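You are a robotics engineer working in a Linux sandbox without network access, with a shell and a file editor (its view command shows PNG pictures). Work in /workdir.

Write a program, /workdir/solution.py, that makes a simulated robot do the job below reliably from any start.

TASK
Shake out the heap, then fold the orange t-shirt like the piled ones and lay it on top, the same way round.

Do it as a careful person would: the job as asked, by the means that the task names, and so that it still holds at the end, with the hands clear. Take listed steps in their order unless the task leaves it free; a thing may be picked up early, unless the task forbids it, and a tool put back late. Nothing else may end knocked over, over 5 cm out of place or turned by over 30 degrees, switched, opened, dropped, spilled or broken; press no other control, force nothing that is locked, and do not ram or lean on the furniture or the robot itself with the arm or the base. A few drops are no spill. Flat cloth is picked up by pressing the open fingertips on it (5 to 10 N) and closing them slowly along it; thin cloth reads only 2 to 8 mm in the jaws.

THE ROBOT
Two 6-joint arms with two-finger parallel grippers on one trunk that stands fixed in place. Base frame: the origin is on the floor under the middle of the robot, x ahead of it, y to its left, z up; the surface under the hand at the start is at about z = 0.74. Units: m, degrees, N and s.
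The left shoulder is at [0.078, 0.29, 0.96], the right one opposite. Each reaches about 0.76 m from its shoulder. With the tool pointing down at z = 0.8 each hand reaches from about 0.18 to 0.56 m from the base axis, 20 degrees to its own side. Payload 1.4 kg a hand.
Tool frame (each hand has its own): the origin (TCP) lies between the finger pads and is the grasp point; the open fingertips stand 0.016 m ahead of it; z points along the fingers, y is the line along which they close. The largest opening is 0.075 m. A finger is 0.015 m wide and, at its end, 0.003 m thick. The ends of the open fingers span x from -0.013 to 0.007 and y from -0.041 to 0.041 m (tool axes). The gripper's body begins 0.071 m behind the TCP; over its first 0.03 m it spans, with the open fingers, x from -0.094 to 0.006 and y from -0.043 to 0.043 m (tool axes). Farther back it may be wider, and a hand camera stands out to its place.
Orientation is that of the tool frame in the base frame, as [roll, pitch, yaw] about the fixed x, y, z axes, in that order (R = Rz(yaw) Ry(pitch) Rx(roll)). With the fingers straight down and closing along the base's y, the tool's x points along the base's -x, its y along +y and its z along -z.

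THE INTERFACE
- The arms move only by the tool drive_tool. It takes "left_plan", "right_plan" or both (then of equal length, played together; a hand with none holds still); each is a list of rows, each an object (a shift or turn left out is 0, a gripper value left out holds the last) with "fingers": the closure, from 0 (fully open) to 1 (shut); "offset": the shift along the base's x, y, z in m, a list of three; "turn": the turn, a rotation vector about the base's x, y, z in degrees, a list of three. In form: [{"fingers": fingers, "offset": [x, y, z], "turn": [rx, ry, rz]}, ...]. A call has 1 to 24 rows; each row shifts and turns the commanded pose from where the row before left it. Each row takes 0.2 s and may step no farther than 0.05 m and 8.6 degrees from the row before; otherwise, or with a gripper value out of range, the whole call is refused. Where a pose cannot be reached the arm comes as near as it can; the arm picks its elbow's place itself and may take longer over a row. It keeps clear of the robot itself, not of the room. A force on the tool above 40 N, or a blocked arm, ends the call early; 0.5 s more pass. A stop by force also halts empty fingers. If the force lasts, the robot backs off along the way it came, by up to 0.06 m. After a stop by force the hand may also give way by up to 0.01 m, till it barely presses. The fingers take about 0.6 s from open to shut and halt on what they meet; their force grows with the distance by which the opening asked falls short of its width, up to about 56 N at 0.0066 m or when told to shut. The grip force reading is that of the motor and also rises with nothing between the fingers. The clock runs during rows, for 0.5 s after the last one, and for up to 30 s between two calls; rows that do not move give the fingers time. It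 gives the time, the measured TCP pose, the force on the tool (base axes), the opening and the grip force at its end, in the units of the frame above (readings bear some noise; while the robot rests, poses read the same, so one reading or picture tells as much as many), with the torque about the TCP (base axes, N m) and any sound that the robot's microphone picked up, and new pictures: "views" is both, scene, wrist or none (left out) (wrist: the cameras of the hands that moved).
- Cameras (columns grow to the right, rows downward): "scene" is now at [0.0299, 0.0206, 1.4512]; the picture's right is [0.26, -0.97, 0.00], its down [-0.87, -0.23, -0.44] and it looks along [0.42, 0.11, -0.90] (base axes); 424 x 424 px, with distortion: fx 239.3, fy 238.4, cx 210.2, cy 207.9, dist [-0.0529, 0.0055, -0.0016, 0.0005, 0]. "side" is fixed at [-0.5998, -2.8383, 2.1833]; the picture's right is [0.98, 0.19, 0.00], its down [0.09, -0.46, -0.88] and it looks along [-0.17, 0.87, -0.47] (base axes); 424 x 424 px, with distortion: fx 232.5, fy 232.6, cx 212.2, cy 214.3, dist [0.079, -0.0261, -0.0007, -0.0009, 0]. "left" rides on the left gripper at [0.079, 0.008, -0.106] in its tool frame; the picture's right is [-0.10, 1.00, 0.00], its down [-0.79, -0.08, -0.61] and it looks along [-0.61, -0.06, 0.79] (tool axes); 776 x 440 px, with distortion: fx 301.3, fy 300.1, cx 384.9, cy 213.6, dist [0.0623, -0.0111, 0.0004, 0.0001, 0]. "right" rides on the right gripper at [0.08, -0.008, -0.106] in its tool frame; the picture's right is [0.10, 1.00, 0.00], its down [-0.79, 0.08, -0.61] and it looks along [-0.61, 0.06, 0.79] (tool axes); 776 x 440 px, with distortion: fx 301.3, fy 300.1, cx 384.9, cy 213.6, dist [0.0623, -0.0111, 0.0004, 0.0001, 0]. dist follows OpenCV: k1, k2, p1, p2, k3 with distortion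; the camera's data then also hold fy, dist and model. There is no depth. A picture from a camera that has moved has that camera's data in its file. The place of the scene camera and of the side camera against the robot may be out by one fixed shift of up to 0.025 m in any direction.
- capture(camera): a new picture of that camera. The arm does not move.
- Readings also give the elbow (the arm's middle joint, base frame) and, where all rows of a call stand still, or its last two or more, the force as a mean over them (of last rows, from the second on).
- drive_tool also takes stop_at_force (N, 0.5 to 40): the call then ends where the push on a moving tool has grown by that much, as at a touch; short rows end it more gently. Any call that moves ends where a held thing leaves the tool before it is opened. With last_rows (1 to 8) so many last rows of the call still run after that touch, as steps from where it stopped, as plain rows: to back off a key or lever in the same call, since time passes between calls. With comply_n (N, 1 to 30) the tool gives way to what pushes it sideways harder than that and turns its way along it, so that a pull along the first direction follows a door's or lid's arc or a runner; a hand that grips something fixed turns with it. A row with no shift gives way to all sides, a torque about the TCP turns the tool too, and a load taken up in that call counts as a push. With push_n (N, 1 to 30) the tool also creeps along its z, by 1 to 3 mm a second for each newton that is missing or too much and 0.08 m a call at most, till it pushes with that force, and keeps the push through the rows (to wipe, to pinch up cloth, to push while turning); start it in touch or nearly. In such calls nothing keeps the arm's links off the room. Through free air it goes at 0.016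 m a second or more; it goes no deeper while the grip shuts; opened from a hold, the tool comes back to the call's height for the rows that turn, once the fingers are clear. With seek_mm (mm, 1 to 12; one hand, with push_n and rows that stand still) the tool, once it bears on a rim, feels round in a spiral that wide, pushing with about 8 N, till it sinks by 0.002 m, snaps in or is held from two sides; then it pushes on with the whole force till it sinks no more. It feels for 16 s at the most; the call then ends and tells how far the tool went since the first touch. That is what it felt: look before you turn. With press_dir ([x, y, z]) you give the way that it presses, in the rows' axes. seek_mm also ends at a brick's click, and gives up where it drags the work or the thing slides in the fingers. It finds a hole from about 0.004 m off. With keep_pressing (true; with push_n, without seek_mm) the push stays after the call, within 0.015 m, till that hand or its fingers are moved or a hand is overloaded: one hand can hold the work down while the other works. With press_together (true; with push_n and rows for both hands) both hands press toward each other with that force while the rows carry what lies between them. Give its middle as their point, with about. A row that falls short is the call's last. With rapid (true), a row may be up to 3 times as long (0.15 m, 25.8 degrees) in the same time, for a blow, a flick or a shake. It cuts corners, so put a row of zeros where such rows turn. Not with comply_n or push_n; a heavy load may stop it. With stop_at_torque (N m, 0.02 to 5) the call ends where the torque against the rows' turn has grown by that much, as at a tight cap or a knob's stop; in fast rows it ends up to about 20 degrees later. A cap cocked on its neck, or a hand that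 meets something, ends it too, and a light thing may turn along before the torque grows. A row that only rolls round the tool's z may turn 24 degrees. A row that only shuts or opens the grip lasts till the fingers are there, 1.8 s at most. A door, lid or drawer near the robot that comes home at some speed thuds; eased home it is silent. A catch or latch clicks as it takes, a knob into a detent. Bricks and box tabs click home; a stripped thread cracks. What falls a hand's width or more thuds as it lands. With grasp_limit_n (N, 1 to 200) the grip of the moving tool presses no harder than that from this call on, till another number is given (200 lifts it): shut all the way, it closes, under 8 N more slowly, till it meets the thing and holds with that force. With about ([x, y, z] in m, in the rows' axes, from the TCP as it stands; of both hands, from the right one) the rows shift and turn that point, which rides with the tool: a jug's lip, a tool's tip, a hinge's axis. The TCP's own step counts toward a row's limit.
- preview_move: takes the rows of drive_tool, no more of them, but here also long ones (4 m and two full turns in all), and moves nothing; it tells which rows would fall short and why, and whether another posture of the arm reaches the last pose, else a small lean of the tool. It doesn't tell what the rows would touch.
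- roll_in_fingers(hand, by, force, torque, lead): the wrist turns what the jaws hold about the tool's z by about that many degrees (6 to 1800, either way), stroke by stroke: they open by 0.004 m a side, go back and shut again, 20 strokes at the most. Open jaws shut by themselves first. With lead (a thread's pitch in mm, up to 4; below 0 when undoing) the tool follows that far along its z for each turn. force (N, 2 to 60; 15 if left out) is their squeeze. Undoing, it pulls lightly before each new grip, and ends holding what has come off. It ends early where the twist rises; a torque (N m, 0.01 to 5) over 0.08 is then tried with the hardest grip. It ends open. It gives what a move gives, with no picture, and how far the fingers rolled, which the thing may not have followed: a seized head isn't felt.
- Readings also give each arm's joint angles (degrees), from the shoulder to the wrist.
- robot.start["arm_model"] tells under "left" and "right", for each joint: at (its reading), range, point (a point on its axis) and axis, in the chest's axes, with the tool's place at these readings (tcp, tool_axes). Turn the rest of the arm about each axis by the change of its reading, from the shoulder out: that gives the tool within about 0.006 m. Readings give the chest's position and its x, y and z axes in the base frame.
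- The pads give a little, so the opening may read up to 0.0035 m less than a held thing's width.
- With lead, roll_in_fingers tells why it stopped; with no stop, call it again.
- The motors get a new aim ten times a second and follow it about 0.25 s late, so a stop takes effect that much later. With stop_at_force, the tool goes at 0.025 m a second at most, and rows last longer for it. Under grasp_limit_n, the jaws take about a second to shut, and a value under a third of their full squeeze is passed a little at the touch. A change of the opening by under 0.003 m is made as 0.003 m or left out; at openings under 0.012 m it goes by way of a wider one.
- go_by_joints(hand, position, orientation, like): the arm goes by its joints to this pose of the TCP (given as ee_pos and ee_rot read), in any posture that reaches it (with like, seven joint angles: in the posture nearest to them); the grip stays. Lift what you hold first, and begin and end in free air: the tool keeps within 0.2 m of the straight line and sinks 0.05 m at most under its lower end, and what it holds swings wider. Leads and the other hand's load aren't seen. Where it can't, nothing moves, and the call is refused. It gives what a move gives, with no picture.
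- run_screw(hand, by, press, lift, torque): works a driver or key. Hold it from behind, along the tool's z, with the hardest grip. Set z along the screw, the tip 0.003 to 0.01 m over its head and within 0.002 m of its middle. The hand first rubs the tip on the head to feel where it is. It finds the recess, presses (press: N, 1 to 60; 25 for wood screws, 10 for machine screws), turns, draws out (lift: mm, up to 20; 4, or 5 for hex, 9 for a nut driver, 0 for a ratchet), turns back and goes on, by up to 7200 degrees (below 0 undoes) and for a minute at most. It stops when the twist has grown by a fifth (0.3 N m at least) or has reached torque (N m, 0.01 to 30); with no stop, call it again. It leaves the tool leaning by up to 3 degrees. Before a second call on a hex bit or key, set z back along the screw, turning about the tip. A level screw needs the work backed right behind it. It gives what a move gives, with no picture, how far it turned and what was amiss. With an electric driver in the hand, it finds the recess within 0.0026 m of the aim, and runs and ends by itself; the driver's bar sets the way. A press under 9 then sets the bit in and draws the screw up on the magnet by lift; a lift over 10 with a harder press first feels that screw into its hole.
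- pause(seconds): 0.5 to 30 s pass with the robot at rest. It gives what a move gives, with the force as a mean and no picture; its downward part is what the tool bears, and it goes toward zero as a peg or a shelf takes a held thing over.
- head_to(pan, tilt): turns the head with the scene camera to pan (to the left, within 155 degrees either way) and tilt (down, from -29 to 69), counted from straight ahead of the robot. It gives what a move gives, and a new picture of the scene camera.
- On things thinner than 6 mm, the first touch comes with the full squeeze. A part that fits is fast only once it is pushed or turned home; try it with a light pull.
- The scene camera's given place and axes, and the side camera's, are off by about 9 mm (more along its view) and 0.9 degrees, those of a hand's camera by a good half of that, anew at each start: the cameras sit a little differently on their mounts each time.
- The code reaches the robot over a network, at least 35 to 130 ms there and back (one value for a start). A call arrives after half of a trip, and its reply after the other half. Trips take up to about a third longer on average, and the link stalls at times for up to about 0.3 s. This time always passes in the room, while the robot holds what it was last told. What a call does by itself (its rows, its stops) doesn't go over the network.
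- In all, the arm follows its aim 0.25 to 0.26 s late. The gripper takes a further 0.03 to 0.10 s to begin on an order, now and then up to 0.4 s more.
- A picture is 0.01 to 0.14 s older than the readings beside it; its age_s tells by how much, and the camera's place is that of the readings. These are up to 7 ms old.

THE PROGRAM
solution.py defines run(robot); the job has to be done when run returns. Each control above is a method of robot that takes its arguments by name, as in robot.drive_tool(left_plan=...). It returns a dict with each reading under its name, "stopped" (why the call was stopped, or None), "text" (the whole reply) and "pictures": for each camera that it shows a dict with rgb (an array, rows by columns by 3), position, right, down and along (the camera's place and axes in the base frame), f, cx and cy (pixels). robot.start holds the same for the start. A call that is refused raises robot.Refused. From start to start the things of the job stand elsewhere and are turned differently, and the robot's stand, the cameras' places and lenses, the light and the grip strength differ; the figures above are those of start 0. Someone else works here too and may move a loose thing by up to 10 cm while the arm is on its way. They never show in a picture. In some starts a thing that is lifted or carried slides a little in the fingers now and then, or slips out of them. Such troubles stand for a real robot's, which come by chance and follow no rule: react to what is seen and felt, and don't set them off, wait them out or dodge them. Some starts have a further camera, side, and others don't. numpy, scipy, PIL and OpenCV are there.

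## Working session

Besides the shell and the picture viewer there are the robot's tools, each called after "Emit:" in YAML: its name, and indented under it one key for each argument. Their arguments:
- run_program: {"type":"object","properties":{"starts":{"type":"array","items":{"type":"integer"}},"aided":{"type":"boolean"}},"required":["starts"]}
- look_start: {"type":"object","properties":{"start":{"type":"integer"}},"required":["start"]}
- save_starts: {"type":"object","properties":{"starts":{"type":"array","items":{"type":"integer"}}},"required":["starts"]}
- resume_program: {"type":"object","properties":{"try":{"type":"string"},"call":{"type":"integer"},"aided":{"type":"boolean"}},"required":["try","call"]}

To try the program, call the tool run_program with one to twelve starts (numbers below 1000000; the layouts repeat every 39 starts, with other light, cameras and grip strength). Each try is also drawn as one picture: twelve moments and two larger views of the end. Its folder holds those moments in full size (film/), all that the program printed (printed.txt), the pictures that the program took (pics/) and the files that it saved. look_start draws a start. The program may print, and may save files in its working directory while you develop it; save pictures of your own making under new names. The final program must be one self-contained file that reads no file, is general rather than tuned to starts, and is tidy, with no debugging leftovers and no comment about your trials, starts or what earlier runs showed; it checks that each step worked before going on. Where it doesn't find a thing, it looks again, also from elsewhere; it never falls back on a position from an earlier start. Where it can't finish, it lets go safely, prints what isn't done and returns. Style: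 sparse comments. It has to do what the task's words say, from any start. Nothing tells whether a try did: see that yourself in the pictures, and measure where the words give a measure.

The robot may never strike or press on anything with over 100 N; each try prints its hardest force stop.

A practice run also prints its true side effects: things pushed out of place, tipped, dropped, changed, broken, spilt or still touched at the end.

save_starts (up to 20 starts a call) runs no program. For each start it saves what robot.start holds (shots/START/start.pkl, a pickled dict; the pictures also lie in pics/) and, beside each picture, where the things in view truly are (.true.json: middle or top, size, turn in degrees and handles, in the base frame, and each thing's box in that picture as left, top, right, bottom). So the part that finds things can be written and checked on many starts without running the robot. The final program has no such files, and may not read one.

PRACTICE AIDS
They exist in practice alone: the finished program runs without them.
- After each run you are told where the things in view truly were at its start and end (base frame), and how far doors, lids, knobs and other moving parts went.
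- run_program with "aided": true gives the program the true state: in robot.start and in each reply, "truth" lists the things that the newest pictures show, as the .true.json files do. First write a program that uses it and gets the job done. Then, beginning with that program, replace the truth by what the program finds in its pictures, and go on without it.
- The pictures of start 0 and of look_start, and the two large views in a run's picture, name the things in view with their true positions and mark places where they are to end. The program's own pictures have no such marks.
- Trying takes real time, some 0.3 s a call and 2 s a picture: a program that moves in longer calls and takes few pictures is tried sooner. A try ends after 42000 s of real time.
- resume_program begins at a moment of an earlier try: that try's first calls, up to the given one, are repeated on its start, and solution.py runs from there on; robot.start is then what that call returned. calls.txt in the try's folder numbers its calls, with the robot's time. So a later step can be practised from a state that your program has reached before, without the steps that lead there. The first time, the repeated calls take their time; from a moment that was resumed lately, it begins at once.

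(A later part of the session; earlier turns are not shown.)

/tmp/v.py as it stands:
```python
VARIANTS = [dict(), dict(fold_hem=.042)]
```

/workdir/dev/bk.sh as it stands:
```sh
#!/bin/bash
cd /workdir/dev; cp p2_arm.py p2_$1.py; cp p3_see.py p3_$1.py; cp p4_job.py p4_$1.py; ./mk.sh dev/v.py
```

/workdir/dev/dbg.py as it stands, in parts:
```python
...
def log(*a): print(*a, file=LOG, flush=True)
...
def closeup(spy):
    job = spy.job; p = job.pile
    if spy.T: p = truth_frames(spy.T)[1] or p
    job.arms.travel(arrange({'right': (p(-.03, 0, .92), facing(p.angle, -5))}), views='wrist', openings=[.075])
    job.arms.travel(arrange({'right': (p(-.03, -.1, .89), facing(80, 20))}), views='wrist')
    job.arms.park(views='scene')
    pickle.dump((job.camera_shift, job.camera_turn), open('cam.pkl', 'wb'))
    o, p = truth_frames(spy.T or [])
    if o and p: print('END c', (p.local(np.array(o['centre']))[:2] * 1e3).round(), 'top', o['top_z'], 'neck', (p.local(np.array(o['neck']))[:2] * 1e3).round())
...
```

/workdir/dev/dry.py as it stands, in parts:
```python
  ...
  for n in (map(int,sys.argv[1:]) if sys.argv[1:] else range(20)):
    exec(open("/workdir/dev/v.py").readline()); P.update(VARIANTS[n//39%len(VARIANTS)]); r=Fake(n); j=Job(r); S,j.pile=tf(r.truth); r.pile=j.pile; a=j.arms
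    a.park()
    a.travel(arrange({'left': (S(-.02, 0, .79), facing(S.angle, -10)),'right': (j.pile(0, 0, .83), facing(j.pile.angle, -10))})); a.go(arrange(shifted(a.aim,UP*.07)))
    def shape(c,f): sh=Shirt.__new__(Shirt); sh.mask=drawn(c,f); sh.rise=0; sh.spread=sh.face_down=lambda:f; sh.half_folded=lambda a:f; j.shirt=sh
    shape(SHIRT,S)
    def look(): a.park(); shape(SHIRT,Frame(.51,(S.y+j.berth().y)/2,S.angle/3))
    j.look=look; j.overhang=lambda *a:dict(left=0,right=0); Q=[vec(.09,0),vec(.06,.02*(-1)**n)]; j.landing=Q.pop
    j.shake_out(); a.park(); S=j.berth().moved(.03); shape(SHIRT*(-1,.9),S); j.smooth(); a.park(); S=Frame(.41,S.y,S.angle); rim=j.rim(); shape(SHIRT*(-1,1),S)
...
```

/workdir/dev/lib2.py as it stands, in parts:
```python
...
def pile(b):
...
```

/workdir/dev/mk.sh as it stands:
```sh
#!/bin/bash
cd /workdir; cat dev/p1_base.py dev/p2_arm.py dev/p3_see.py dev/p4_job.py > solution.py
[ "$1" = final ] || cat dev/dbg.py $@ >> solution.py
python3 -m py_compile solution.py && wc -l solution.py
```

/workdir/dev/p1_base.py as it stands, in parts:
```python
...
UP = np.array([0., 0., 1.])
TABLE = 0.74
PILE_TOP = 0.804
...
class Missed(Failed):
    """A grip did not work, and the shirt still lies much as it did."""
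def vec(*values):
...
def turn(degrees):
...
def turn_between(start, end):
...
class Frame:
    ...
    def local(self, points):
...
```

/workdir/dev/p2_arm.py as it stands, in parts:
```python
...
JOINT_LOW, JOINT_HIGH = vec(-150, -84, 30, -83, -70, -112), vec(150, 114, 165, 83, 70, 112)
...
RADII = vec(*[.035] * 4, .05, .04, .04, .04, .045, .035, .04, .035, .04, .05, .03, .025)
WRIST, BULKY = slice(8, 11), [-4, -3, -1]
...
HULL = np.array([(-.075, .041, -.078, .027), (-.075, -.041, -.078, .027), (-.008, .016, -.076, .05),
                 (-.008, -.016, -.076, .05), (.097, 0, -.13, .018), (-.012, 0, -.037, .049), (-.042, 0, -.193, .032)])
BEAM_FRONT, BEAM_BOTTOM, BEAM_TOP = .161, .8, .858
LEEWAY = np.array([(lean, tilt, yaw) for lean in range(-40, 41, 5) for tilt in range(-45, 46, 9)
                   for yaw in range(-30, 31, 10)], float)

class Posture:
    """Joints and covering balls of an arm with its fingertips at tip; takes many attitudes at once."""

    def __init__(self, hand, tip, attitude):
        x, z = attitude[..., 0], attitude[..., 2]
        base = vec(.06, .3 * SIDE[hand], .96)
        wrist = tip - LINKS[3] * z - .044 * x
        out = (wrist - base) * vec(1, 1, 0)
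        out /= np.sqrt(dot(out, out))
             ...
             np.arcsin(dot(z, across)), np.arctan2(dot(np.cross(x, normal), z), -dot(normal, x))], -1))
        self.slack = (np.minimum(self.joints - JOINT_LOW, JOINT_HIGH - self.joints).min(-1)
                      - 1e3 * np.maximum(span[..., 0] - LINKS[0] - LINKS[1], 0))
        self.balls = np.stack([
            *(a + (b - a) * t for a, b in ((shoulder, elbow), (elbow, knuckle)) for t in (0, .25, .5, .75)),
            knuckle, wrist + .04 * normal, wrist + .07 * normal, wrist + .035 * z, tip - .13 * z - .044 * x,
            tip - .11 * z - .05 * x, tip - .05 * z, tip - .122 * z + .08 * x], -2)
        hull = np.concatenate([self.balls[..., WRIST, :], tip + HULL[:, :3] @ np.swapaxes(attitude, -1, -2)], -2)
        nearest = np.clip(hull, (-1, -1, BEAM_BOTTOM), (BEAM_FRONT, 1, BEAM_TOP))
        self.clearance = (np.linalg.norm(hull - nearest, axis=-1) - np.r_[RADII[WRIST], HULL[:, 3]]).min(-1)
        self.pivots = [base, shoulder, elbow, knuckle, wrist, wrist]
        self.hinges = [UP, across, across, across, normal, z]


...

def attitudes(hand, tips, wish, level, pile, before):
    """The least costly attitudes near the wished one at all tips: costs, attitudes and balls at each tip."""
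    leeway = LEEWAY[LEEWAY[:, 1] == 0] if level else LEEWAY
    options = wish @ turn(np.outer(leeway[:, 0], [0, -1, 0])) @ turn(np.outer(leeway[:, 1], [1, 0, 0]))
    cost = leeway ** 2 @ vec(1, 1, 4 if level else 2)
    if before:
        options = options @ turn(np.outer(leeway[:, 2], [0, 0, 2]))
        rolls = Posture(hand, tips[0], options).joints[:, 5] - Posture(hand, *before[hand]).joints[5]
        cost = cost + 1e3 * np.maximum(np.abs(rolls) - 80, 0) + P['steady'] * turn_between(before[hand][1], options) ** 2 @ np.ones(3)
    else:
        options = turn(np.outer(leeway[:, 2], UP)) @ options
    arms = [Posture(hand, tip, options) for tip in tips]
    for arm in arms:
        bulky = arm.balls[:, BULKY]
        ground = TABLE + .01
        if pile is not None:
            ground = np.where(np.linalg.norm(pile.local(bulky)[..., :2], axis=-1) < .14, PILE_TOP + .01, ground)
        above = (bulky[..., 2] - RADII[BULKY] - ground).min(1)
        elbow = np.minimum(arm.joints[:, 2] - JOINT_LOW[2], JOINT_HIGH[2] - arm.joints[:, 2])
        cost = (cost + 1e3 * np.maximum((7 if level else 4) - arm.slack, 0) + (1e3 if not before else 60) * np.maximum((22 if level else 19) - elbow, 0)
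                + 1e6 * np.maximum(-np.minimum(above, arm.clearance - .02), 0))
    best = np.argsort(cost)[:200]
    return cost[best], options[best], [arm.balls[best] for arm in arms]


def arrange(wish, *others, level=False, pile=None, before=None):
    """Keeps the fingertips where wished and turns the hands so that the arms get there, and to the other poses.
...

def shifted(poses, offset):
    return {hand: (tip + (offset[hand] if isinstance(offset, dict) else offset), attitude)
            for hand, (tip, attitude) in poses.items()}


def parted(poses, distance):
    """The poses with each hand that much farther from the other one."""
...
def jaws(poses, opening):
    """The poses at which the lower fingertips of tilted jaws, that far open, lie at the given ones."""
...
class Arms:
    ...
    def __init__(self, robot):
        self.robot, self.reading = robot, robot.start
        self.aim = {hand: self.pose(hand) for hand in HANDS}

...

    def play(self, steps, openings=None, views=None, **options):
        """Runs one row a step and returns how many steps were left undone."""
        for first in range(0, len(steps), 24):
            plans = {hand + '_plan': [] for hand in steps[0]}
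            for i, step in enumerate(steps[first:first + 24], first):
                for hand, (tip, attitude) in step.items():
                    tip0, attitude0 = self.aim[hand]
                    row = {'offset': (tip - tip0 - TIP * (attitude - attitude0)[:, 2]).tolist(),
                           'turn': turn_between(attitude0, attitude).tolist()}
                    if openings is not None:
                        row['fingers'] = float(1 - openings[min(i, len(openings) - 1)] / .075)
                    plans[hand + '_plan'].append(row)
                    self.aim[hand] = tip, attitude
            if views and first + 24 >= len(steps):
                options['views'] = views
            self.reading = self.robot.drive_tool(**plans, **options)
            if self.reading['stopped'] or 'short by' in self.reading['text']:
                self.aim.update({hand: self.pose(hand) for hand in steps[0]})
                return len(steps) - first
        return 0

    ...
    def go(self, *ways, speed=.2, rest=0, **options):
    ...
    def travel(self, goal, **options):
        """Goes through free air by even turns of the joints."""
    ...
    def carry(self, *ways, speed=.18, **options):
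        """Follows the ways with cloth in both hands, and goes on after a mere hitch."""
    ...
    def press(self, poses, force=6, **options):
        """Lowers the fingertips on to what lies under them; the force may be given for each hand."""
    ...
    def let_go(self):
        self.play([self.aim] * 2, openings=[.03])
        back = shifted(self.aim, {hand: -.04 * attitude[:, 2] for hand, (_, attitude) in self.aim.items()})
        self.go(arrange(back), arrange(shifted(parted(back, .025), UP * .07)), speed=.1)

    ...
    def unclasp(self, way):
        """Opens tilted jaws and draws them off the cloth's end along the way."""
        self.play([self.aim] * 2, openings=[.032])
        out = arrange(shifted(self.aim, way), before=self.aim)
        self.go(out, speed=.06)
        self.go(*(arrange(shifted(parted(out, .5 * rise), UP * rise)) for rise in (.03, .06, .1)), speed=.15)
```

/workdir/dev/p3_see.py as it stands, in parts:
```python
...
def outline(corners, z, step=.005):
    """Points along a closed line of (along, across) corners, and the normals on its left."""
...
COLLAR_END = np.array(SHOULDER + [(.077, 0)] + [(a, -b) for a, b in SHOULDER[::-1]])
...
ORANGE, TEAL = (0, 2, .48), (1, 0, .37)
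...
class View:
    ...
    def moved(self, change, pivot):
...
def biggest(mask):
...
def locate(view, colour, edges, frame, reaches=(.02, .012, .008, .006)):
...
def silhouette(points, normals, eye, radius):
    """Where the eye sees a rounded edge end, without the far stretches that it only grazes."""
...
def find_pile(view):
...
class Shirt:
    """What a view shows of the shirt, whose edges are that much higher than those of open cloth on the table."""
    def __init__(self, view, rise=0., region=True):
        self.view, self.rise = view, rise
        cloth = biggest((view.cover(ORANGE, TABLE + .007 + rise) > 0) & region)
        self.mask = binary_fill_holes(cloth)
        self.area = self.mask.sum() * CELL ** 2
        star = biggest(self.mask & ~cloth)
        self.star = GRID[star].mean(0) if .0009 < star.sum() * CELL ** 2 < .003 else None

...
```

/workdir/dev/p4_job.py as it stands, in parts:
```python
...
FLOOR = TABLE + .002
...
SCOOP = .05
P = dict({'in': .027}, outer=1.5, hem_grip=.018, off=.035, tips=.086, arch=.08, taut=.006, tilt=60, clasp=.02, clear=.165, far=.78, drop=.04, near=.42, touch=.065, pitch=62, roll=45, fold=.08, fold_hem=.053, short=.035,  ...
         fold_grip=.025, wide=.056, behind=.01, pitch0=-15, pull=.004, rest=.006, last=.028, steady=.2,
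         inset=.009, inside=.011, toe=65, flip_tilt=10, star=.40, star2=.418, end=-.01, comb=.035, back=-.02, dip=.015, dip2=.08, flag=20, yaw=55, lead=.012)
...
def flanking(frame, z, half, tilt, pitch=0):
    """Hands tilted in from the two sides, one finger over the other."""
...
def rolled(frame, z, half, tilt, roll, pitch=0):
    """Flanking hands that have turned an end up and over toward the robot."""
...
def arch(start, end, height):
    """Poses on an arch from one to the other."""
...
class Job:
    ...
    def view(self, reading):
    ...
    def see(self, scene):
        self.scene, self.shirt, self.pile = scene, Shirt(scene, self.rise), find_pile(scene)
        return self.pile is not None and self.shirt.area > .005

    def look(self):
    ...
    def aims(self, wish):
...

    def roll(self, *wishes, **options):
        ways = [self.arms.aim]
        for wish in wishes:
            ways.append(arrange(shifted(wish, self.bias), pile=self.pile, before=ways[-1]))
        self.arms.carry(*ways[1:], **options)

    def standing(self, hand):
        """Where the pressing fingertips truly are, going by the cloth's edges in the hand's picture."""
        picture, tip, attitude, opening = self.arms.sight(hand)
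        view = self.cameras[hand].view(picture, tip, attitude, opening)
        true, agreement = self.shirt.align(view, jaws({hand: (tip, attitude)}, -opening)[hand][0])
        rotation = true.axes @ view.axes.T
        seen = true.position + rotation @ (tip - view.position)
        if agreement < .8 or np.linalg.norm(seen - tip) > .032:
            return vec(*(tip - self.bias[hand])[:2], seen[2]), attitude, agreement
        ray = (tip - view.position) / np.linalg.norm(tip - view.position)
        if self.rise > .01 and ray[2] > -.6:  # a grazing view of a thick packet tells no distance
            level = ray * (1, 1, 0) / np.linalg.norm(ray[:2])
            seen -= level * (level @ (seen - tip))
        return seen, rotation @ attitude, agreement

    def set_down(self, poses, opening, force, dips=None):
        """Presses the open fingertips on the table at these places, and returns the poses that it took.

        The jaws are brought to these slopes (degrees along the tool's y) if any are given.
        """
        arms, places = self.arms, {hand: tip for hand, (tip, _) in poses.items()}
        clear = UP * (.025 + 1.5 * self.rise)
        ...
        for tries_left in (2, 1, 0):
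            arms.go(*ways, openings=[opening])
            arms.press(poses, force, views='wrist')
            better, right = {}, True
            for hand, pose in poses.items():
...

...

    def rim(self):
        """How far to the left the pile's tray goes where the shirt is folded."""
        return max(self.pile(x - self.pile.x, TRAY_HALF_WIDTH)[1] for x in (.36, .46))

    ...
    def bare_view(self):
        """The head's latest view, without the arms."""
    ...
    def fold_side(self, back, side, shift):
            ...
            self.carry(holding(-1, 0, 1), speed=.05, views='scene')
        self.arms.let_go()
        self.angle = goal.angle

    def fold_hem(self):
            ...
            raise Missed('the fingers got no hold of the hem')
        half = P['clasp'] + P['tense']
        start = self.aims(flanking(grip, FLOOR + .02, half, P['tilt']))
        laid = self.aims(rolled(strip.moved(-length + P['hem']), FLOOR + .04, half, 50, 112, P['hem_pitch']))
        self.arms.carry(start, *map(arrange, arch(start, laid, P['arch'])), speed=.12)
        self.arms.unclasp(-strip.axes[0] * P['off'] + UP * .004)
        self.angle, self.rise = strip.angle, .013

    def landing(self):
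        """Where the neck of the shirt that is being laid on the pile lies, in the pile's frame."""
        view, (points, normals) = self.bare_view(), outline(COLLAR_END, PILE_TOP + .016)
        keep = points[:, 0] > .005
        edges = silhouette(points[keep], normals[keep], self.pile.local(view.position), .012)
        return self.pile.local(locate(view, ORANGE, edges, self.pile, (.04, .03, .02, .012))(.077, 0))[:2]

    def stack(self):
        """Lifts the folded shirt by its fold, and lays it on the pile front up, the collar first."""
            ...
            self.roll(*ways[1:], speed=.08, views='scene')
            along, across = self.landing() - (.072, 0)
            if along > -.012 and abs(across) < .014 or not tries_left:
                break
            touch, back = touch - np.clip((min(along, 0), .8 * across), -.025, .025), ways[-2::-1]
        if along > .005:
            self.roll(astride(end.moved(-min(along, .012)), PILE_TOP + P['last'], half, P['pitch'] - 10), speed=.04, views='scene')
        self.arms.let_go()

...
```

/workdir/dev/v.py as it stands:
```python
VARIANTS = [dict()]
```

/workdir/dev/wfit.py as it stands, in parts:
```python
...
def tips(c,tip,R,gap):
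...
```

```bash
cd /workdir/dev; python3 - <<'E'
s=open('p2_arm.py').read()
a=s.index("def attitudes("); b=s.index("def shifted(")
s=s[:a]+'''def attitudes(hand, tips, wish, pile, level, before):
    """The least costly attitudes near the wished one at all tips: costs, attitudes and balls at each tip."""
    leeway = LEEWAY[LEEWAY[:, 1] == 0] if level else LEEWAY
    options = wish @ turn(np.outer(leeway[:, 0], [0, -1, 0])) @ turn(np.outer(leeway[:, 1], [1, 0, 0]))
    cost, margin = leeway ** 2 @ vec(1, 1, 4 if level else 2), 7 if level else 4
    if before:
        options = options @ turn(np.outer(leeway[:, 2], [0, 0, 2]))
        rolls = Posture(hand, tips[0], options).joints[:, 5] - Posture(hand, *before[hand]).joints[5]
        cost += 1e3 * np.maximum(np.abs(rolls) - 80, 0) + .2 * (turn_between(before[hand][1], options) ** 2).sum(1)
    else:
        options = turn(np.outer(leeway[:, 2], UP)) @ options
    arms = [Posture(hand, tip, options) for tip in tips]
    for arm in arms:
        room = arm.balls[:, BULKY, 2] - TABLE
        if pile is not None:
            room = np.minimum(room, outside(pile.local(arm.balls[:, BULKY]), (-.09, -.085, 0), (.09, .085, PILE_TOP)))
        room = np.minimum((room - RADII[BULKY]).min(1) - .01, arm.clearance - .02)
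        elbow = np.minimum(arm.joints[:, 2] - JOINT_LOW[2], JOINT_HIGH[2] - arm.joints[:, 2])
        cost += (1e6 * np.maximum(-room, 0) + 1e3 * np.maximum(margin - arm.slack, 0)
                 + (60 if before else 1e3) * np.maximum(margin + 15 - elbow, 0))
    best = np.argsort(cost)[:200]
    return cost[best], options[best], [arm.balls[best] for arm in arms]


'''+s[b:]
s=s.replace('''        nearest = np.clip(hull, (-1, -1, BEAM_BOTTOM), (BEAM_FRONT, 1, BEAM_TOP))
        self.clearance = (np.linalg.norm(hull - nearest, axis=-1) - np.r_[RADII[WRIST], HULL[:, 3]]).min(-1)
''','''        self.clearance = (outside(hull, *BEAM) - np.r_[RADII[WRIST], HULL[:, 3]]).min(-1)
''')
s=s.replace("BEAM_FRONT, BEAM_BOTTOM, BEAM_TOP = .161, .8, .858","BEAM = (-1, -1, .8), (.161, 1, .858)")
s=s.replace('''class Posture:''','''def outside(points, low, high):
    """How far the points are from the box between these corners."""
    return np.linalg.norm(points - np.clip(points, low, high), axis=-1)


class Posture:''')
s=s.replace('''        self.robot, self.reading = robot, robot.start
''','''        self.robot, self.reading, self.pile = robot, robot.start, None
''')
s=s.replace('''    def play(self, steps''','''    def arrange(self, wish, *others, level=False, before=None):
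        """Keeps the fingertips where wished and turns the hands so that the arms get there, and to the other poses.

        Level keeps the slope of the jaws. Given the poses before, the hands stay near them and may roll less than wished.
        """
        options = [attitudes(hand, [poses[hand][0] for poses in (wish, *others)], wish[hand][1], self.pile, level, before)
                   for hand in wish]
        total = options[0][0]
        if len(wish) == 2:
            apart = np.min(list(map(gaps, options[0][2], options[1][2])), 0)
            total = total[:, None] + options[1][0] + 2e5 * np.maximum(.036 - apart, 0)
        picks = np.unravel_index(total.argmin(), total.shape)
        return {hand: (wish[hand][0], option[1][i]) for hand, option, i in zip(wish, options, picks)}

    def chain(self, *wishes):
        """Arranges one wish after the other, from where the hands are."""
        ways = [self.aim]
        for wish in wishes:
            ways.append(self.arrange(wish, before=ways[-1]))
        return ways[1:]

    def play(self, steps''')
s=s.replace("self.go(arrange(back), arrange(shifted(parted(back, .025), UP * .07)), speed=.1)","self.go(*self.chain(back, shifted(parted(back, .025), UP * .07)), speed=.1)")
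s=s.replace('''        out = arrange(shifted(self.aim, way), before=self.aim)
        self.go(out, speed=.06)
        self.go(*(arrange(shifted(parted(out, .5 * rise), UP * rise)) for rise in (.03, .06, .1)), speed=.15)''','''        self.go(*self.chain(shifted(self.aim, way)), speed=.06)
        self.go(*self.chain(*(shifted(parted(self.aim, .5 * rise), UP * rise) for rise in (.03, .06, .1))), speed=.15)''')
open('p2_arm.py','w').write(s)

import re
s=open('p4_job.py').read()
s=re.sub(r"(?<![\w.])arrange\b","self.arms.arrange",s)
s=re.sub(r",\s+pile=self\.pile","",s)
s=s.replace("        self.scene, self.shirt, self.pile = scene, Shirt(scene, self.rise), find_pile(scene)\n","        self.scene, self.shirt, self.pile = scene, Shirt(scene, self.rise), find_pile(scene)\n        self.arms.pile = self.pile\n")
a=s.index("    def roll(self"); b=s.index("    def standing(")
s=s[:a]+'''    def roll(self, *wishes, **options):
        self.arms.carry(*self.arms.chain(*(shifted(wish, self.bias) for wish in wishes)), **options)

'''+s[b:]
s=s.replace('''        half = P['clasp'] + P['tense']
        start = self.aims(flanking(grip, FLOOR + .02, half, P['tilt']))
        laid = self.aims(rolled(strip.moved(-length + P['hem']), FLOOR + .04, half, 50, 112, P['hem_pitch']))
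        self.arms.carry(start, *map(self.arms.arrange, arch(start, laid, P['arch'])), speed=.12)
''','''        start = self.aims(flanking(grip, FLOOR + .02, P['narrow'], P['tilt']))
        over, laid = (self.aims(rolled(strip.moved(-length + P['hem']), FLOOR + z, half, 50, 112, P['hem_pitch']))
                      for z, half in ((P['over'], P['narrow']), (.04, P['spread'])))
        self.arms.carry(start, *map(self.arms.arrange, arch(start, over, P['arch'])), speed=.12)
        self.arms.carry(laid, speed=.04)
''')
a=s.index("    def landing(self):"); b=s.index("    def stack(self):")
s=s[:a]+'''    def landing(self):
        """How far the collar of the shirt that is being laid on the pile is from its place, as far as it shows."""
        view, (points, normals) = self.bare_view(), outline(COLLAR_END, PILE_TOP + .016)
        keep = points[:, 0] > .005
        edges = silhouette(points[keep], normals[keep], self.pile.local(view.position), .012)
        return self.pile.local(locate(view, ORANGE, edges, self.pile, (.04, .03, .02, .012))(.077, 0))[:2] - (.074, .005)

'''+s[b:]
a=s.index("            along, across = self.landing() - (.072, 0)"); b=s.index("        self.arms.let_go()\n\n    def attempt")
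s=s[:a]+'''            along, across = self.landing()
            if along > -.012 and abs(across) < .012 or not tries_left:
                break
            ahead = np.clip(-along, 0, .02)
            end, touch, back = end.moved(ahead / 2), touch + (ahead, -np.clip(.8 * across, -.025, .025)), ways[-2::-1]
'''+s[b:]
s=s.replace("hem=.054, tense=.02, ","hem=.046, narrow=.018, spread=.043, over=.065, ").replace("arch=.08","arch=.068").replace("rest=.006","rest=.013")
# moved things: logged only for now
s=s.replace("arms.press(poses, force, views='wrist')\n","arms.press(poses, force, views='both' if tries_left == 2 else 'wrist')\n            if tries_left == 2 and self.shirt.changed(self.bare_view()) > 9:\n                raise Missed('the shirt was moved')\n")
open('p4_job.py','w').write(s)

s=open('p3_see.py').read()
s=s.replace('''    def rim(self):
        """The points''','''    def changed(self, view):
        """The share of its area by which a later view differs, apart from a margin along its outline."""
        cover = view.cover(ORANGE, TABLE + .007 + self.rise)
        gone = (cover < 0) & (distance_transform_edt(self.cloth) > 5)
        come = biggest(cover > 0) & (distance_transform_edt(~self.mask) > 5)
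        return gone.sum() / self.mask.sum(), come.sum() / self.mask.sum()

    def rim(self):
        """The points''')
s=s.replace('''        cloth = biggest((view.cover(ORANGE, TABLE + .007 + rise) > 0) & region)
        self.mask = binary_fill_holes(cloth)''','''        self.cloth = biggest((view.cover(ORANGE, TABLE + .007 + rise) > 0) & region)
        self.mask = binary_fill_holes(self.cloth)''').replace("star = biggest(self.mask & ~cloth)","star = biggest(self.mask & ~self.cloth)")
open('p3_see.py','w').write(s)

s=open('dbg.py').read()
s=s.replace("job.arms.travel(arrange(","job.arms.travel(job.arms.arrange(")
s+='''ch0 = Shirt.changed
def changed(self, view):
    c = ch0(self, view); log('       changed %.3f %.3f' % c); return max(c)
Shirt.changed = changed
'''
open('dbg.py','w').write(s)
s=open('dry.py').read()
s=s.replace("r.pile=j.pile; a=j.arms","r.pile=j.pile; a=j.arms; a.pile=j.pile; arrange=a.arrange; j.bare_view=lambda:0").replace("sh.rise=0;","sh.rise=0; sh.changed=lambda v:0;").replace("Q=[vec(.09,0),vec(.06,.02*(-1)**n)]","Q=[vec(0,0),vec(-.015,.02*(-1)**n)]")
open('dry.py','w').write(s)
E
echo "VARIANTS = [dict(), dict(narrow=.012, over=.07, spread=.04)]" > v.py; cd ..; grep -n "self.arms.arrange" dev/p4_job.py | cut -c1-150; time python3 dev/dry.py 0 1 2 3 5 8 11 12 13 14 16 41 51 52 2>&1 | cut -c1-420
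```

```text
88:        arms.travel(self.arms.arrange({'left': (shirt(-.02, 0, .79), facing(shirt.angle, -10)),
103:        arms.go(self.arms.arrange(shifted(arms.aim, UP * .07)))
106:        return self.arms.arrange(shifted(wish, self.bias))
136:        arms.travel(self.arms.arrange(shifted(parted(poses, .025), UP * .11)))
158:        poses = self.arms.arrange(wish, shifted(wish, UP * .04), level=True)
170:        fitted = self.arms.arrange(jaws(wish, opening), jaws(shifted(wish, UP * .04), opening), *others, level=level)
177:        first, last = (self.arms.arrange({hand: (tip + UP * .003, reaching(hand, tip, 0)) for hand, tip in tips.items()}) for tips in (starts, end
178:        arms.travel(self.arms.arrange(shifted(first, UP * .1)))
233:        self.arms.go(self.arms.arrange(combed), self.arms.arrange(shifted(parted(combed, .01), UP * .03)),
234:                     self.arms.arrange(shifted(parted(combed, .02), UP * .1)), speed=.1)
322:        self.arms.carry(start, *map(self.arms.arrange, arch(start, over, P['arch'])), speed=.12)
0 t 157 {}
1 t 157 {}
2 t 156 {}
3 t 172 {}
5 t 173 {}
8 t 159 {}
11 t 172 {}
12 t 177 {}
13 t 174 {}
14 t 157 {}
16 t 174 {}
41 t 156 {}
51 t 178 {}
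52 t 174 {}
real	1m56.428s
user	1m40.929s
sys	0m14.382s
```

```bash
cd /workdir; dev/bk.sh 052
```

```text
1207 solution.py
```

Emit:
run_program:
  starts: [2,4,9,12,15,17,40,46,49,53,57,58]
  aided: true

```text
start 2: the program ran to its end; ended at 227 s after 88 calls; force stops 0; side effects: none; picture: runs/052_start2/film.png
truly, at the start (base frame, m): orange baby t-shirt middle [0.505, 0.198, 0.742], its own corners (two of the hem, then the upper outer ends) [[0.307, 0.31, 0.742], [0.341, 0.043, 0.744], [0.617, 0.002, 0.743], [0.566, 0.417, 0.743]], the middle of its top edge [0.664, 0.218, 0.742], 100% lying open; folded teal t-shirt middle [0.42, -0.262, 0.794], turned -70.0 degrees; folded blue t-shirt middle [0.422, -0.254, 0.774], turned -70.0 degrees; folded cream t-shirt middle [0.421, -0.258, 0.754], turned -71.0 degrees; clothes tray middle [0.42, -0.261, 0.746], turned -71.0 degrees
truly, at the end (base frame, m): orange baby t-shirt middle [0.434, -0.259, 0.822], its own corners (two of the hem, then the upper outer ends) [[0.495, -0.261, 0.816], [0.48, -0.245, 0.808], [0.435, -0.246, 0.83], [0.442, -0.222, 0.82]], the middle of its top edge [0.513, -0.245, 0.791], 26% lying open; folded teal t-shirt middle [0.42, -0.262, 0.794], turned -70.0 degrees
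END c [14. -2.] top 0.849 neck [ 93. -16.]

start 4: the program ran to its end; ended at 257 s after 96 calls; force stops 0; side effects: none; picture: runs/052_start4/film.png
truly, at the start (base frame, m): orange baby t-shirt middle [0.443, 0.145, 0.742], its own corners (two of the hem, then the upper outer ends) [[0.223, 0.199, 0.742], [0.327, -0.049, 0.744], [0.604, -0.015, 0.743], [0.444, 0.371, 0.743]], the middle of its top edge [0.592, 0.206, 0.742], 100% lying open; folded teal t-shirt middle [0.42, -0.256, 0.794], turned -77.0 degrees; folded blue t-shirt middle [0.424, -0.249, 0.774], turned -77.0 degrees; folded cream t-shirt middle [0.422, -0.252, 0.754], turned -78.0 degrees; clothes tray middle [0.421, -0.255, 0.746], turned -77.0 degrees
truly, at the end (base frame, m): orange baby t-shirt middle [0.428, -0.256, 0.819], its own corners (two of the hem, then the upper outer ends) [[0.469, -0.201, 0.81], [0.474, -0.292, 0.82], [0.44, -0.252, 0.824], [0.469, -0.252, 0.807]], the middle of its top edge [0.517, -0.253, 0.784], 31% lying open; folded teal t-shirt middle [0.42, -0.256, 0.794], turned -77.0 degrees
END c [ 8. -2.] top 0.843 neck [ 95. -19.]

start 9: the program ran to its end; ended at 269 s after 96 calls; force stops 0; side effects: none; picture: runs/052_start9/film.png
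truly, at the start (base frame, m): orange baby t-shirt middle [0.414, 0.087, 0.742], its own corners (two of the hem, then the upper outer ends) [[0.194, 0.138, 0.742], [0.301, -0.109, 0.744], [0.578, -0.07, 0.743], [0.412, 0.313, 0.743]], the middle of its top edge [0.562, 0.151, 0.742], 100% lying open; folded teal t-shirt middle [0.389, -0.307, 0.794], turned -104.0 degrees; folded blue t-shirt middle [0.391, -0.315, 0.774], turned -103.0 degrees; folded cream t-shirt middle [0.388, -0.317, 0.754], turned -105.0 degrees; clothes tray middle [0.39, -0.306, 0.746], turned -104.0 degrees
truly, at the end (base frame, m): orange baby t-shirt middle [0.385, -0.297, 0.822], its own corners (two of the hem, then the upper outer ends) [[0.407, -0.32, 0.807], [0.377, -0.385, 0.813], [0.422, -0.323, 0.812], [0.401, -0.299, 0.814]], the middle of its top edge [0.49, -0.296, 0.794], 29% lying open; folded teal t-shirt middle [0.389, -0.307, 0.794], turned -104.0 degrees; folded blue t-shirt middle [0.391, -0.315, 0.774], turned -103.0 degrees; folded cream t-shirt middle [0.388, -0.317, 0.754], turned -105.0 degrees; clothes tray middle [0.39, -0.306, 0.746], turned -104.0 degrees
END c [-6.  9.] top 0.853 neck [95. 35.]

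start 12: the program ran to its end; ended at 278 s after 100 calls; force stops 0; side effects: none; picture: runs/052_start12/film.png
truly, at the start (base frame, m): orange baby t-shirt middle [0.427, 0.252, 0.742], its own corners (two of the hem, then the upper outer ends) [[0.304, 0.442, 0.742], [0.21, 0.19, 0.744], [0.436, 0.025, 0.743], [0.583, 0.417, 0.743]], the middle of its top edge [0.578, 0.195, 0.742], 100% lying open; folded teal t-shirt middle [0.368, -0.177, 0.794], turned -100.0 degrees; folded blue t-shirt middle [0.371, -0.183, 0.774], turned -99.0 degrees; folded cream t-shirt middle [0.368, -0.186, 0.754], turned -101.0 degrees; clothes tray middle [0.369, -0.176, 0.746], turned -100.0 degrees
truly, at the end (base frame, m): orange baby t-shirt middle [0.343, -0.174, 0.824], its own corners (two of the hem, then the upper outer ends) [[0.388, -0.171, 0.808], [0.384, -0.195, 0.812], [0.372, -0.147, 0.829], [0.369, -0.175, 0.814]], the middle of its top edge [0.434, -0.204, 0.807], 26% lying open
truly, parts that move: pizza box lid turns from 90 (shut) to 0 (open) degrees: 0 at the start, 0 to 0 on the way, 0 at the end
missed: the fingers got no hold of the fold

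start 15: the program ran to its end; ended at 279 s after 108 calls; force stops 0; side effects: none; picture: runs/052_start15/film.png
truly, at the start (base frame, m): orange baby t-shirt middle [0.39, 0.091, 0.742], its own corners (two of the hem, then the upper outer ends) [[0.213, 0.232, 0.742], [0.203, -0.037, 0.744], [0.47, -0.121, 0.743], [0.485, 0.297, 0.743]], the middle of its top edge [0.55, 0.085, 0.742], 100% lying open; folded teal t-shirt middle [0.382, -0.28, 0.794], turned -111.0 degrees; folded blue t-shirt middle [0.384, -0.287, 0.774], turned -111.0 degrees; folded cream t-shirt middle [0.38, -0.288, 0.754], turned -112.0 degrees; clothes tray middle [0.383, -0.279, 0.746], turned -111.0 degrees
truly, at the end (base frame, m): orange baby t-shirt middle [0.386, -0.27, 0.82], its own corners (two of the hem, then the upper outer ends) [[0.46, -0.249, 0.813], [0.39, -0.361, 0.809], [0.432, -0.265, 0.829], [0.405, -0.259, 0.809]], the middle of its top edge [0.467, -0.309, 0.792], 29% lying open; folded teal t-shirt middle [0.38, -0.273, 0.794], turned -111.0 degrees; folded blue t-shirt middle [0.382, -0.281, 0.774], turned -110.0 degrees; folded cream t-shirt middle [0.379, -0.282, 0.754], turned -111.0 degrees; clothes tray middle [0.383, -0.279, 0.746], turned -111.0 degrees
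missed: the fingers got no hold of the fold
END c [5. 5.] top 0.851 neck [94. -2.]

start 17: the program ran to its end; ended at 241 s after 89 calls; force stops 0; side effects: none; picture: runs/052_start17/film.png
truly, at the start (base frame, m): orange baby t-shirt middle [0.426, 0.028, 0.742], its own corners (two of the hem, then the upper outer ends) [[0.237, 0.154, 0.742], [0.25, -0.115, 0.744], [0.523, -0.177, 0.743], [0.503, 0.241, 0.743]], the middle of its top edge [0.586, 0.036, 0.742], 100% lying open; folded teal t-shirt middle [0.324, -0.377, 0.794], turned -72.0 degrees; folded blue t-shirt middle [0.327, -0.37, 0.774], turned -72.0 degrees; folded cream t-shirt middle [0.326, -0.374, 0.754], turned -73.0 degrees; clothes tray middle [0.325, -0.376, 0.746], turned -72.0 degrees
truly, at the end (base frame, m): orange baby t-shirt middle [0.317, -0.364, 0.821], its own corners (two of the hem, then the upper outer ends) [[0.359, -0.357, 0.811], [0.388, -0.4, 0.808], [0.338, -0.333, 0.83], [0.34, -0.351, 0.814]], the middle of its top edge [0.409, -0.339, 0.796], 28% lying open; folded teal t-shirt middle [0.324, -0.377, 0.794], turned -72.0 degrees; folded blue t-shirt middle [0.327, -0.37, 0.774], turned -72.0 degrees; folded cream t-shirt middle [0.326, -0.374, 0.754], turned -73.0 degrees; clothes tray middle [0.325, -0.376, 0.746], turned -72.0 degrees
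END c [-3. 15.] top 0.847 neck [93. 10.]

start 40: the program ran to its end; ended at 229 s after 87 calls; force stops 0; side effects: none; picture: runs/052_start40/film.png
truly, at the start (base frame, m): orange baby t-shirt middle [0.498, 0.038, 0.742], its own corners (two of the hem, then the upper outer ends) [[0.31, 0.165, 0.742], [0.321, -0.104, 0.744], [0.594, -0.167, 0.743], [0.576, 0.251, 0.743]], the middle of its top edge [0.658, 0.045, 0.742], 100% lying open; folded teal t-shirt middle [0.431, -0.394, 0.794], turned -63.0 degrees; folded blue t-shirt middle [0.433, -0.39, 0.774], turned -63.0 degrees; folded cream t-shirt middle [0.432, -0.393, 0.754], turned -64.0 degrees; clothes tray middle [0.432, -0.393, 0.746], turned -63.0 degrees
truly, at the end (base frame, m): orange baby t-shirt middle [0.416, -0.38, 0.821], its own corners (two of the hem, then the upper outer ends) [[0.462, -0.359, 0.81], [0.465, -0.39, 0.808], [0.431, -0.375, 0.83], [0.425, -0.376, 0.818]], the middle of its top edge [0.509, -0.371, 0.792], 28% lying open; folded teal t-shirt middle [0.411, -0.38, 0.794], turned -70.0 degrees; folded blue t-shirt middle [0.414, -0.373, 0.774], turned -70.0 degrees; folded cream t-shirt middle [0.412, -0.377, 0.754], turned -71.0 degrees; clothes tray middle [0.432, -0.393, 0.746], turned -63.0 degrees
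END c [ 5. -2.] top 0.848 neck [ 95. -25.]

start 46: the program ran to its end; ended at 246 s after 90 calls; force stops 0; side effects: none; picture: runs/052_start46/film.png
truly, at the start (base frame, m): orange baby t-shirt middle [0.445, 0.087, 0.742], its own corners (two of the hem, then the upper outer ends) [[0.227, 0.146, 0.742], [0.325, -0.104, 0.744], [0.603, -0.075, 0.743], [0.45, 0.314, 0.743]], the middle of its top edge [0.595, 0.147, 0.742], 100% lying open; folded teal t-shirt middle [0.385, -0.342, 0.794], turned -74.0 degrees; folded blue t-shirt middle [0.389, -0.335, 0.774], turned -74.0 degrees; folded cream t-shirt middle [0.387, -0.338, 0.754], turned -75.0 degrees; clothes tray middle [0.386, -0.341, 0.746], turned -74.0 degrees
truly, at the end (base frame, m): orange baby t-shirt middle [0.392, -0.336, 0.823], its own corners (two of the hem, then the upper outer ends) [[0.447, -0.31, 0.816], [0.447, -0.351, 0.809], [0.422, -0.3, 0.828], [0.372, -0.348, 0.816]], the middle of its top edge [0.467, -0.289, 0.794], 26% lying open; folded teal t-shirt middle [0.385, -0.342, 0.794], turned -75.0 degrees; folded blue t-shirt middle [0.389, -0.335, 0.774], turned -74.0 degrees; folded cream t-shirt middle [0.387, -0.339, 0.754], turned -75.0 degrees; clothes tray middle [0.386, -0.341, 0.746], turned -74.0 degrees
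END c [8. 4.] top 0.848 neck [93. 30.]

start 49: the program ran to its end; ended at 282 s after 109 calls; force stops 0; side effects: none; picture: runs/052_start49/film.png
truly, at the start (base frame, m): orange baby t-shirt middle [0.402, 0.195, 0.742], its own corners (two of the hem, then the upper outer ends) [[0.199, 0.295, 0.742], [0.248, 0.03, 0.744], [0.526, 0.005, 0.743], [0.451, 0.416, 0.743]], the middle of its top edge [0.561, 0.224, 0.742], 100% lying open; folded teal t-shirt middle [0.368, -0.249, 0.794], turned -89.0 degrees; folded blue t-shirt middle [0.373, -0.247, 0.774], turned -89.0 degrees; folded cream t-shirt middle [0.369, -0.251, 0.754], turned -90.0 degrees; clothes tray middle [0.369, -0.248, 0.746], turned -89.0 degrees
truly, at the end (base frame, m): orange baby t-shirt middle [0.363, -0.246, 0.823], its own corners (two of the hem, then the upper outer ends) [[0.398, -0.24, 0.806], [0.418, -0.275, 0.81], [0.388, -0.235, 0.83], [0.384, -0.24, 0.821]], the middle of its top edge [0.46, -0.247, 0.802], 28% lying open; folded teal t-shirt middle [0.368, -0.249, 0.794], turned -89.0 degrees; folded blue t-shirt middle [0.373, -0.247, 0.774], turned -89.0 degrees; folded cream t-shirt middle [0.369, -0.251, 0.754], turned -90.0 degrees; clothes tray middle [0.369, -0.248, 0.746], turned -89.0 degrees
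missed: the fingers got no hold of the hem
END c [-5.  3.] top 0.85 neck [92.  0.]

start 53: the program ran to its end; ended at 238 s after 100 calls; force stops 0; side effects: none; picture: runs/052_start53/film.png
truly, at the start (base frame, m): orange baby t-shirt middle [0.467, 0.064, 0.742], its own corners (two of the hem, then the upper outer ends) [[0.28, 0.192, 0.742], [0.289, -0.077, 0.744], [0.561, -0.142, 0.743], [0.547, 0.276, 0.743]], the middle of its top edge [0.627, 0.07, 0.742], 100% lying open; folded teal t-shirt middle [0.372, -0.405, 0.794], turned -64.0 degrees; folded blue t-shirt middle [0.374, -0.4, 0.774], turned -64.0 degrees; folded cream t-shirt middle [0.373, -0.403, 0.754], turned -65.0 degrees; clothes tray middle [0.373, -0.404, 0.746], turned -64.0 degrees
truly, at the end (base frame, m): orange baby t-shirt middle [0.438, 0.062, 0.748], its own corners (two of the hem, then the upper outer ends) [[0.594, 0.048, 0.777], [0.605, 0.086, 0.754], [0.358, 0.058, 0.753], [0.355, 0.085, 0.772]], the middle of its top edge [0.288, 0.053, 0.742], 50% lying open; folded teal t-shirt middle [0.372, -0.405, 0.794], turned -64.0 degrees; folded blue t-shirt middle [0.374, -0.4, 0.774], turned -64.0 degrees
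missed: the fingers got no hold of the hem
missed: the fingers got no hold of the hem
missed: the fingers got no hold of the hem
missed: the fingers got no hold of the hem
FAILED the fingers got no hold of the hem

start 57: the program ran to its end; ended at 292 s after 108 calls; force stops 0; side effects: none; picture: runs/052_start57/film.png
truly, at the start (base frame, m): orange baby t-shirt middle [0.399, 0.163, 0.742], its own corners (two of the hem, then the upper outer ends) [[0.211, 0.289, 0.742], [0.225, 0.02, 0.744], [0.498, -0.041, 0.743], [0.476, 0.377, 0.743]], the middle of its top edge [0.56, 0.172, 0.742], 100% lying open; folded teal t-shirt middle [0.401, -0.278, 0.794], turned -81.0 degrees; folded blue t-shirt middle [0.406, -0.271, 0.774], turned -81.0 degrees; folded cream t-shirt middle [0.403, -0.274, 0.754], turned -82.0 degrees; clothes tray middle [0.402, -0.277, 0.746], turned -81.0 degrees
truly, at the end (base frame, m): orange baby t-shirt middle [0.396, -0.278, 0.824], its own corners (two of the hem, then the upper outer ends) [[0.438, -0.292, 0.808], [0.438, -0.311, 0.811], [0.428, -0.244, 0.827], [0.399, -0.266, 0.82]], the middle of its top edge [0.495, -0.249, 0.796], 28% lying open; folded teal t-shirt middle [0.401, -0.278, 0.794], turned -81.0 degrees; folded blue t-shirt middle [0.406, -0.271, 0.774], turned -81.0 degrees; folded cream t-shirt middle [0.403, -0.274, 0.754], turned -82.0 degrees; clothes tray middle [0.402, -0.277, 0.746], turned -81.0 degrees
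missed: the fingers got no hold of the fold
END c [-5.  1.] top 0.853 neck [97. 14.]

start 58: the program ran to its end; ended at 294 s after 116 calls; force stops 0; side effects: none; picture: runs/052_start58/film.png
truly, at the start (base frame, m): orange baby t-shirt middle [0.42, 0.123, 0.742], its own corners (two of the hem, then the upper outer ends) [[0.221, 0.229, 0.742], [0.26, -0.037, 0.744], [0.538, -0.071, 0.743], [0.477, 0.342, 0.743]], the middle of its top edge [0.58, 0.146, 0.742], 100% lying open; folded teal t-shirt middle [0.409, -0.33, 0.794], turned -102.0 degrees; folded blue t-shirt middle [0.412, -0.337, 0.774], turned -101.0 degrees; folded cream t-shirt middle [0.409, -0.34, 0.754], turned -102.0 degrees; clothes tray middle [0.41, -0.329, 0.746], turned -102.0 degrees
truly, at the end (base frame, m): orange baby t-shirt middle [0.414, -0.327, 0.819], its own corners (two of the hem, then the upper outer ends) [[0.458, -0.318, 0.812], [0.44, -0.396, 0.81], [0.447, -0.333, 0.823], [0.444, -0.34, 0.806]], the middle of its top edge [0.509, -0.326, 0.789], 31% lying open; folded teal t-shirt middle [0.409, -0.33, 0.794], turned -102.0 degrees; folded blue t-shirt middle [0.412, -0.337, 0.774], turned -101.0 degrees; folded cream t-shirt middle [0.409, -0.34, 0.754], turned -102.0 degrees; clothes tray middle [0.41, -0.329, 0.746], turned -102.0 degrees
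missed: the fingers got no hold of the fold
missed: the fingers got no hold of the fold
END c [4. 4.] top 0.852 neck [97. 25.]
```

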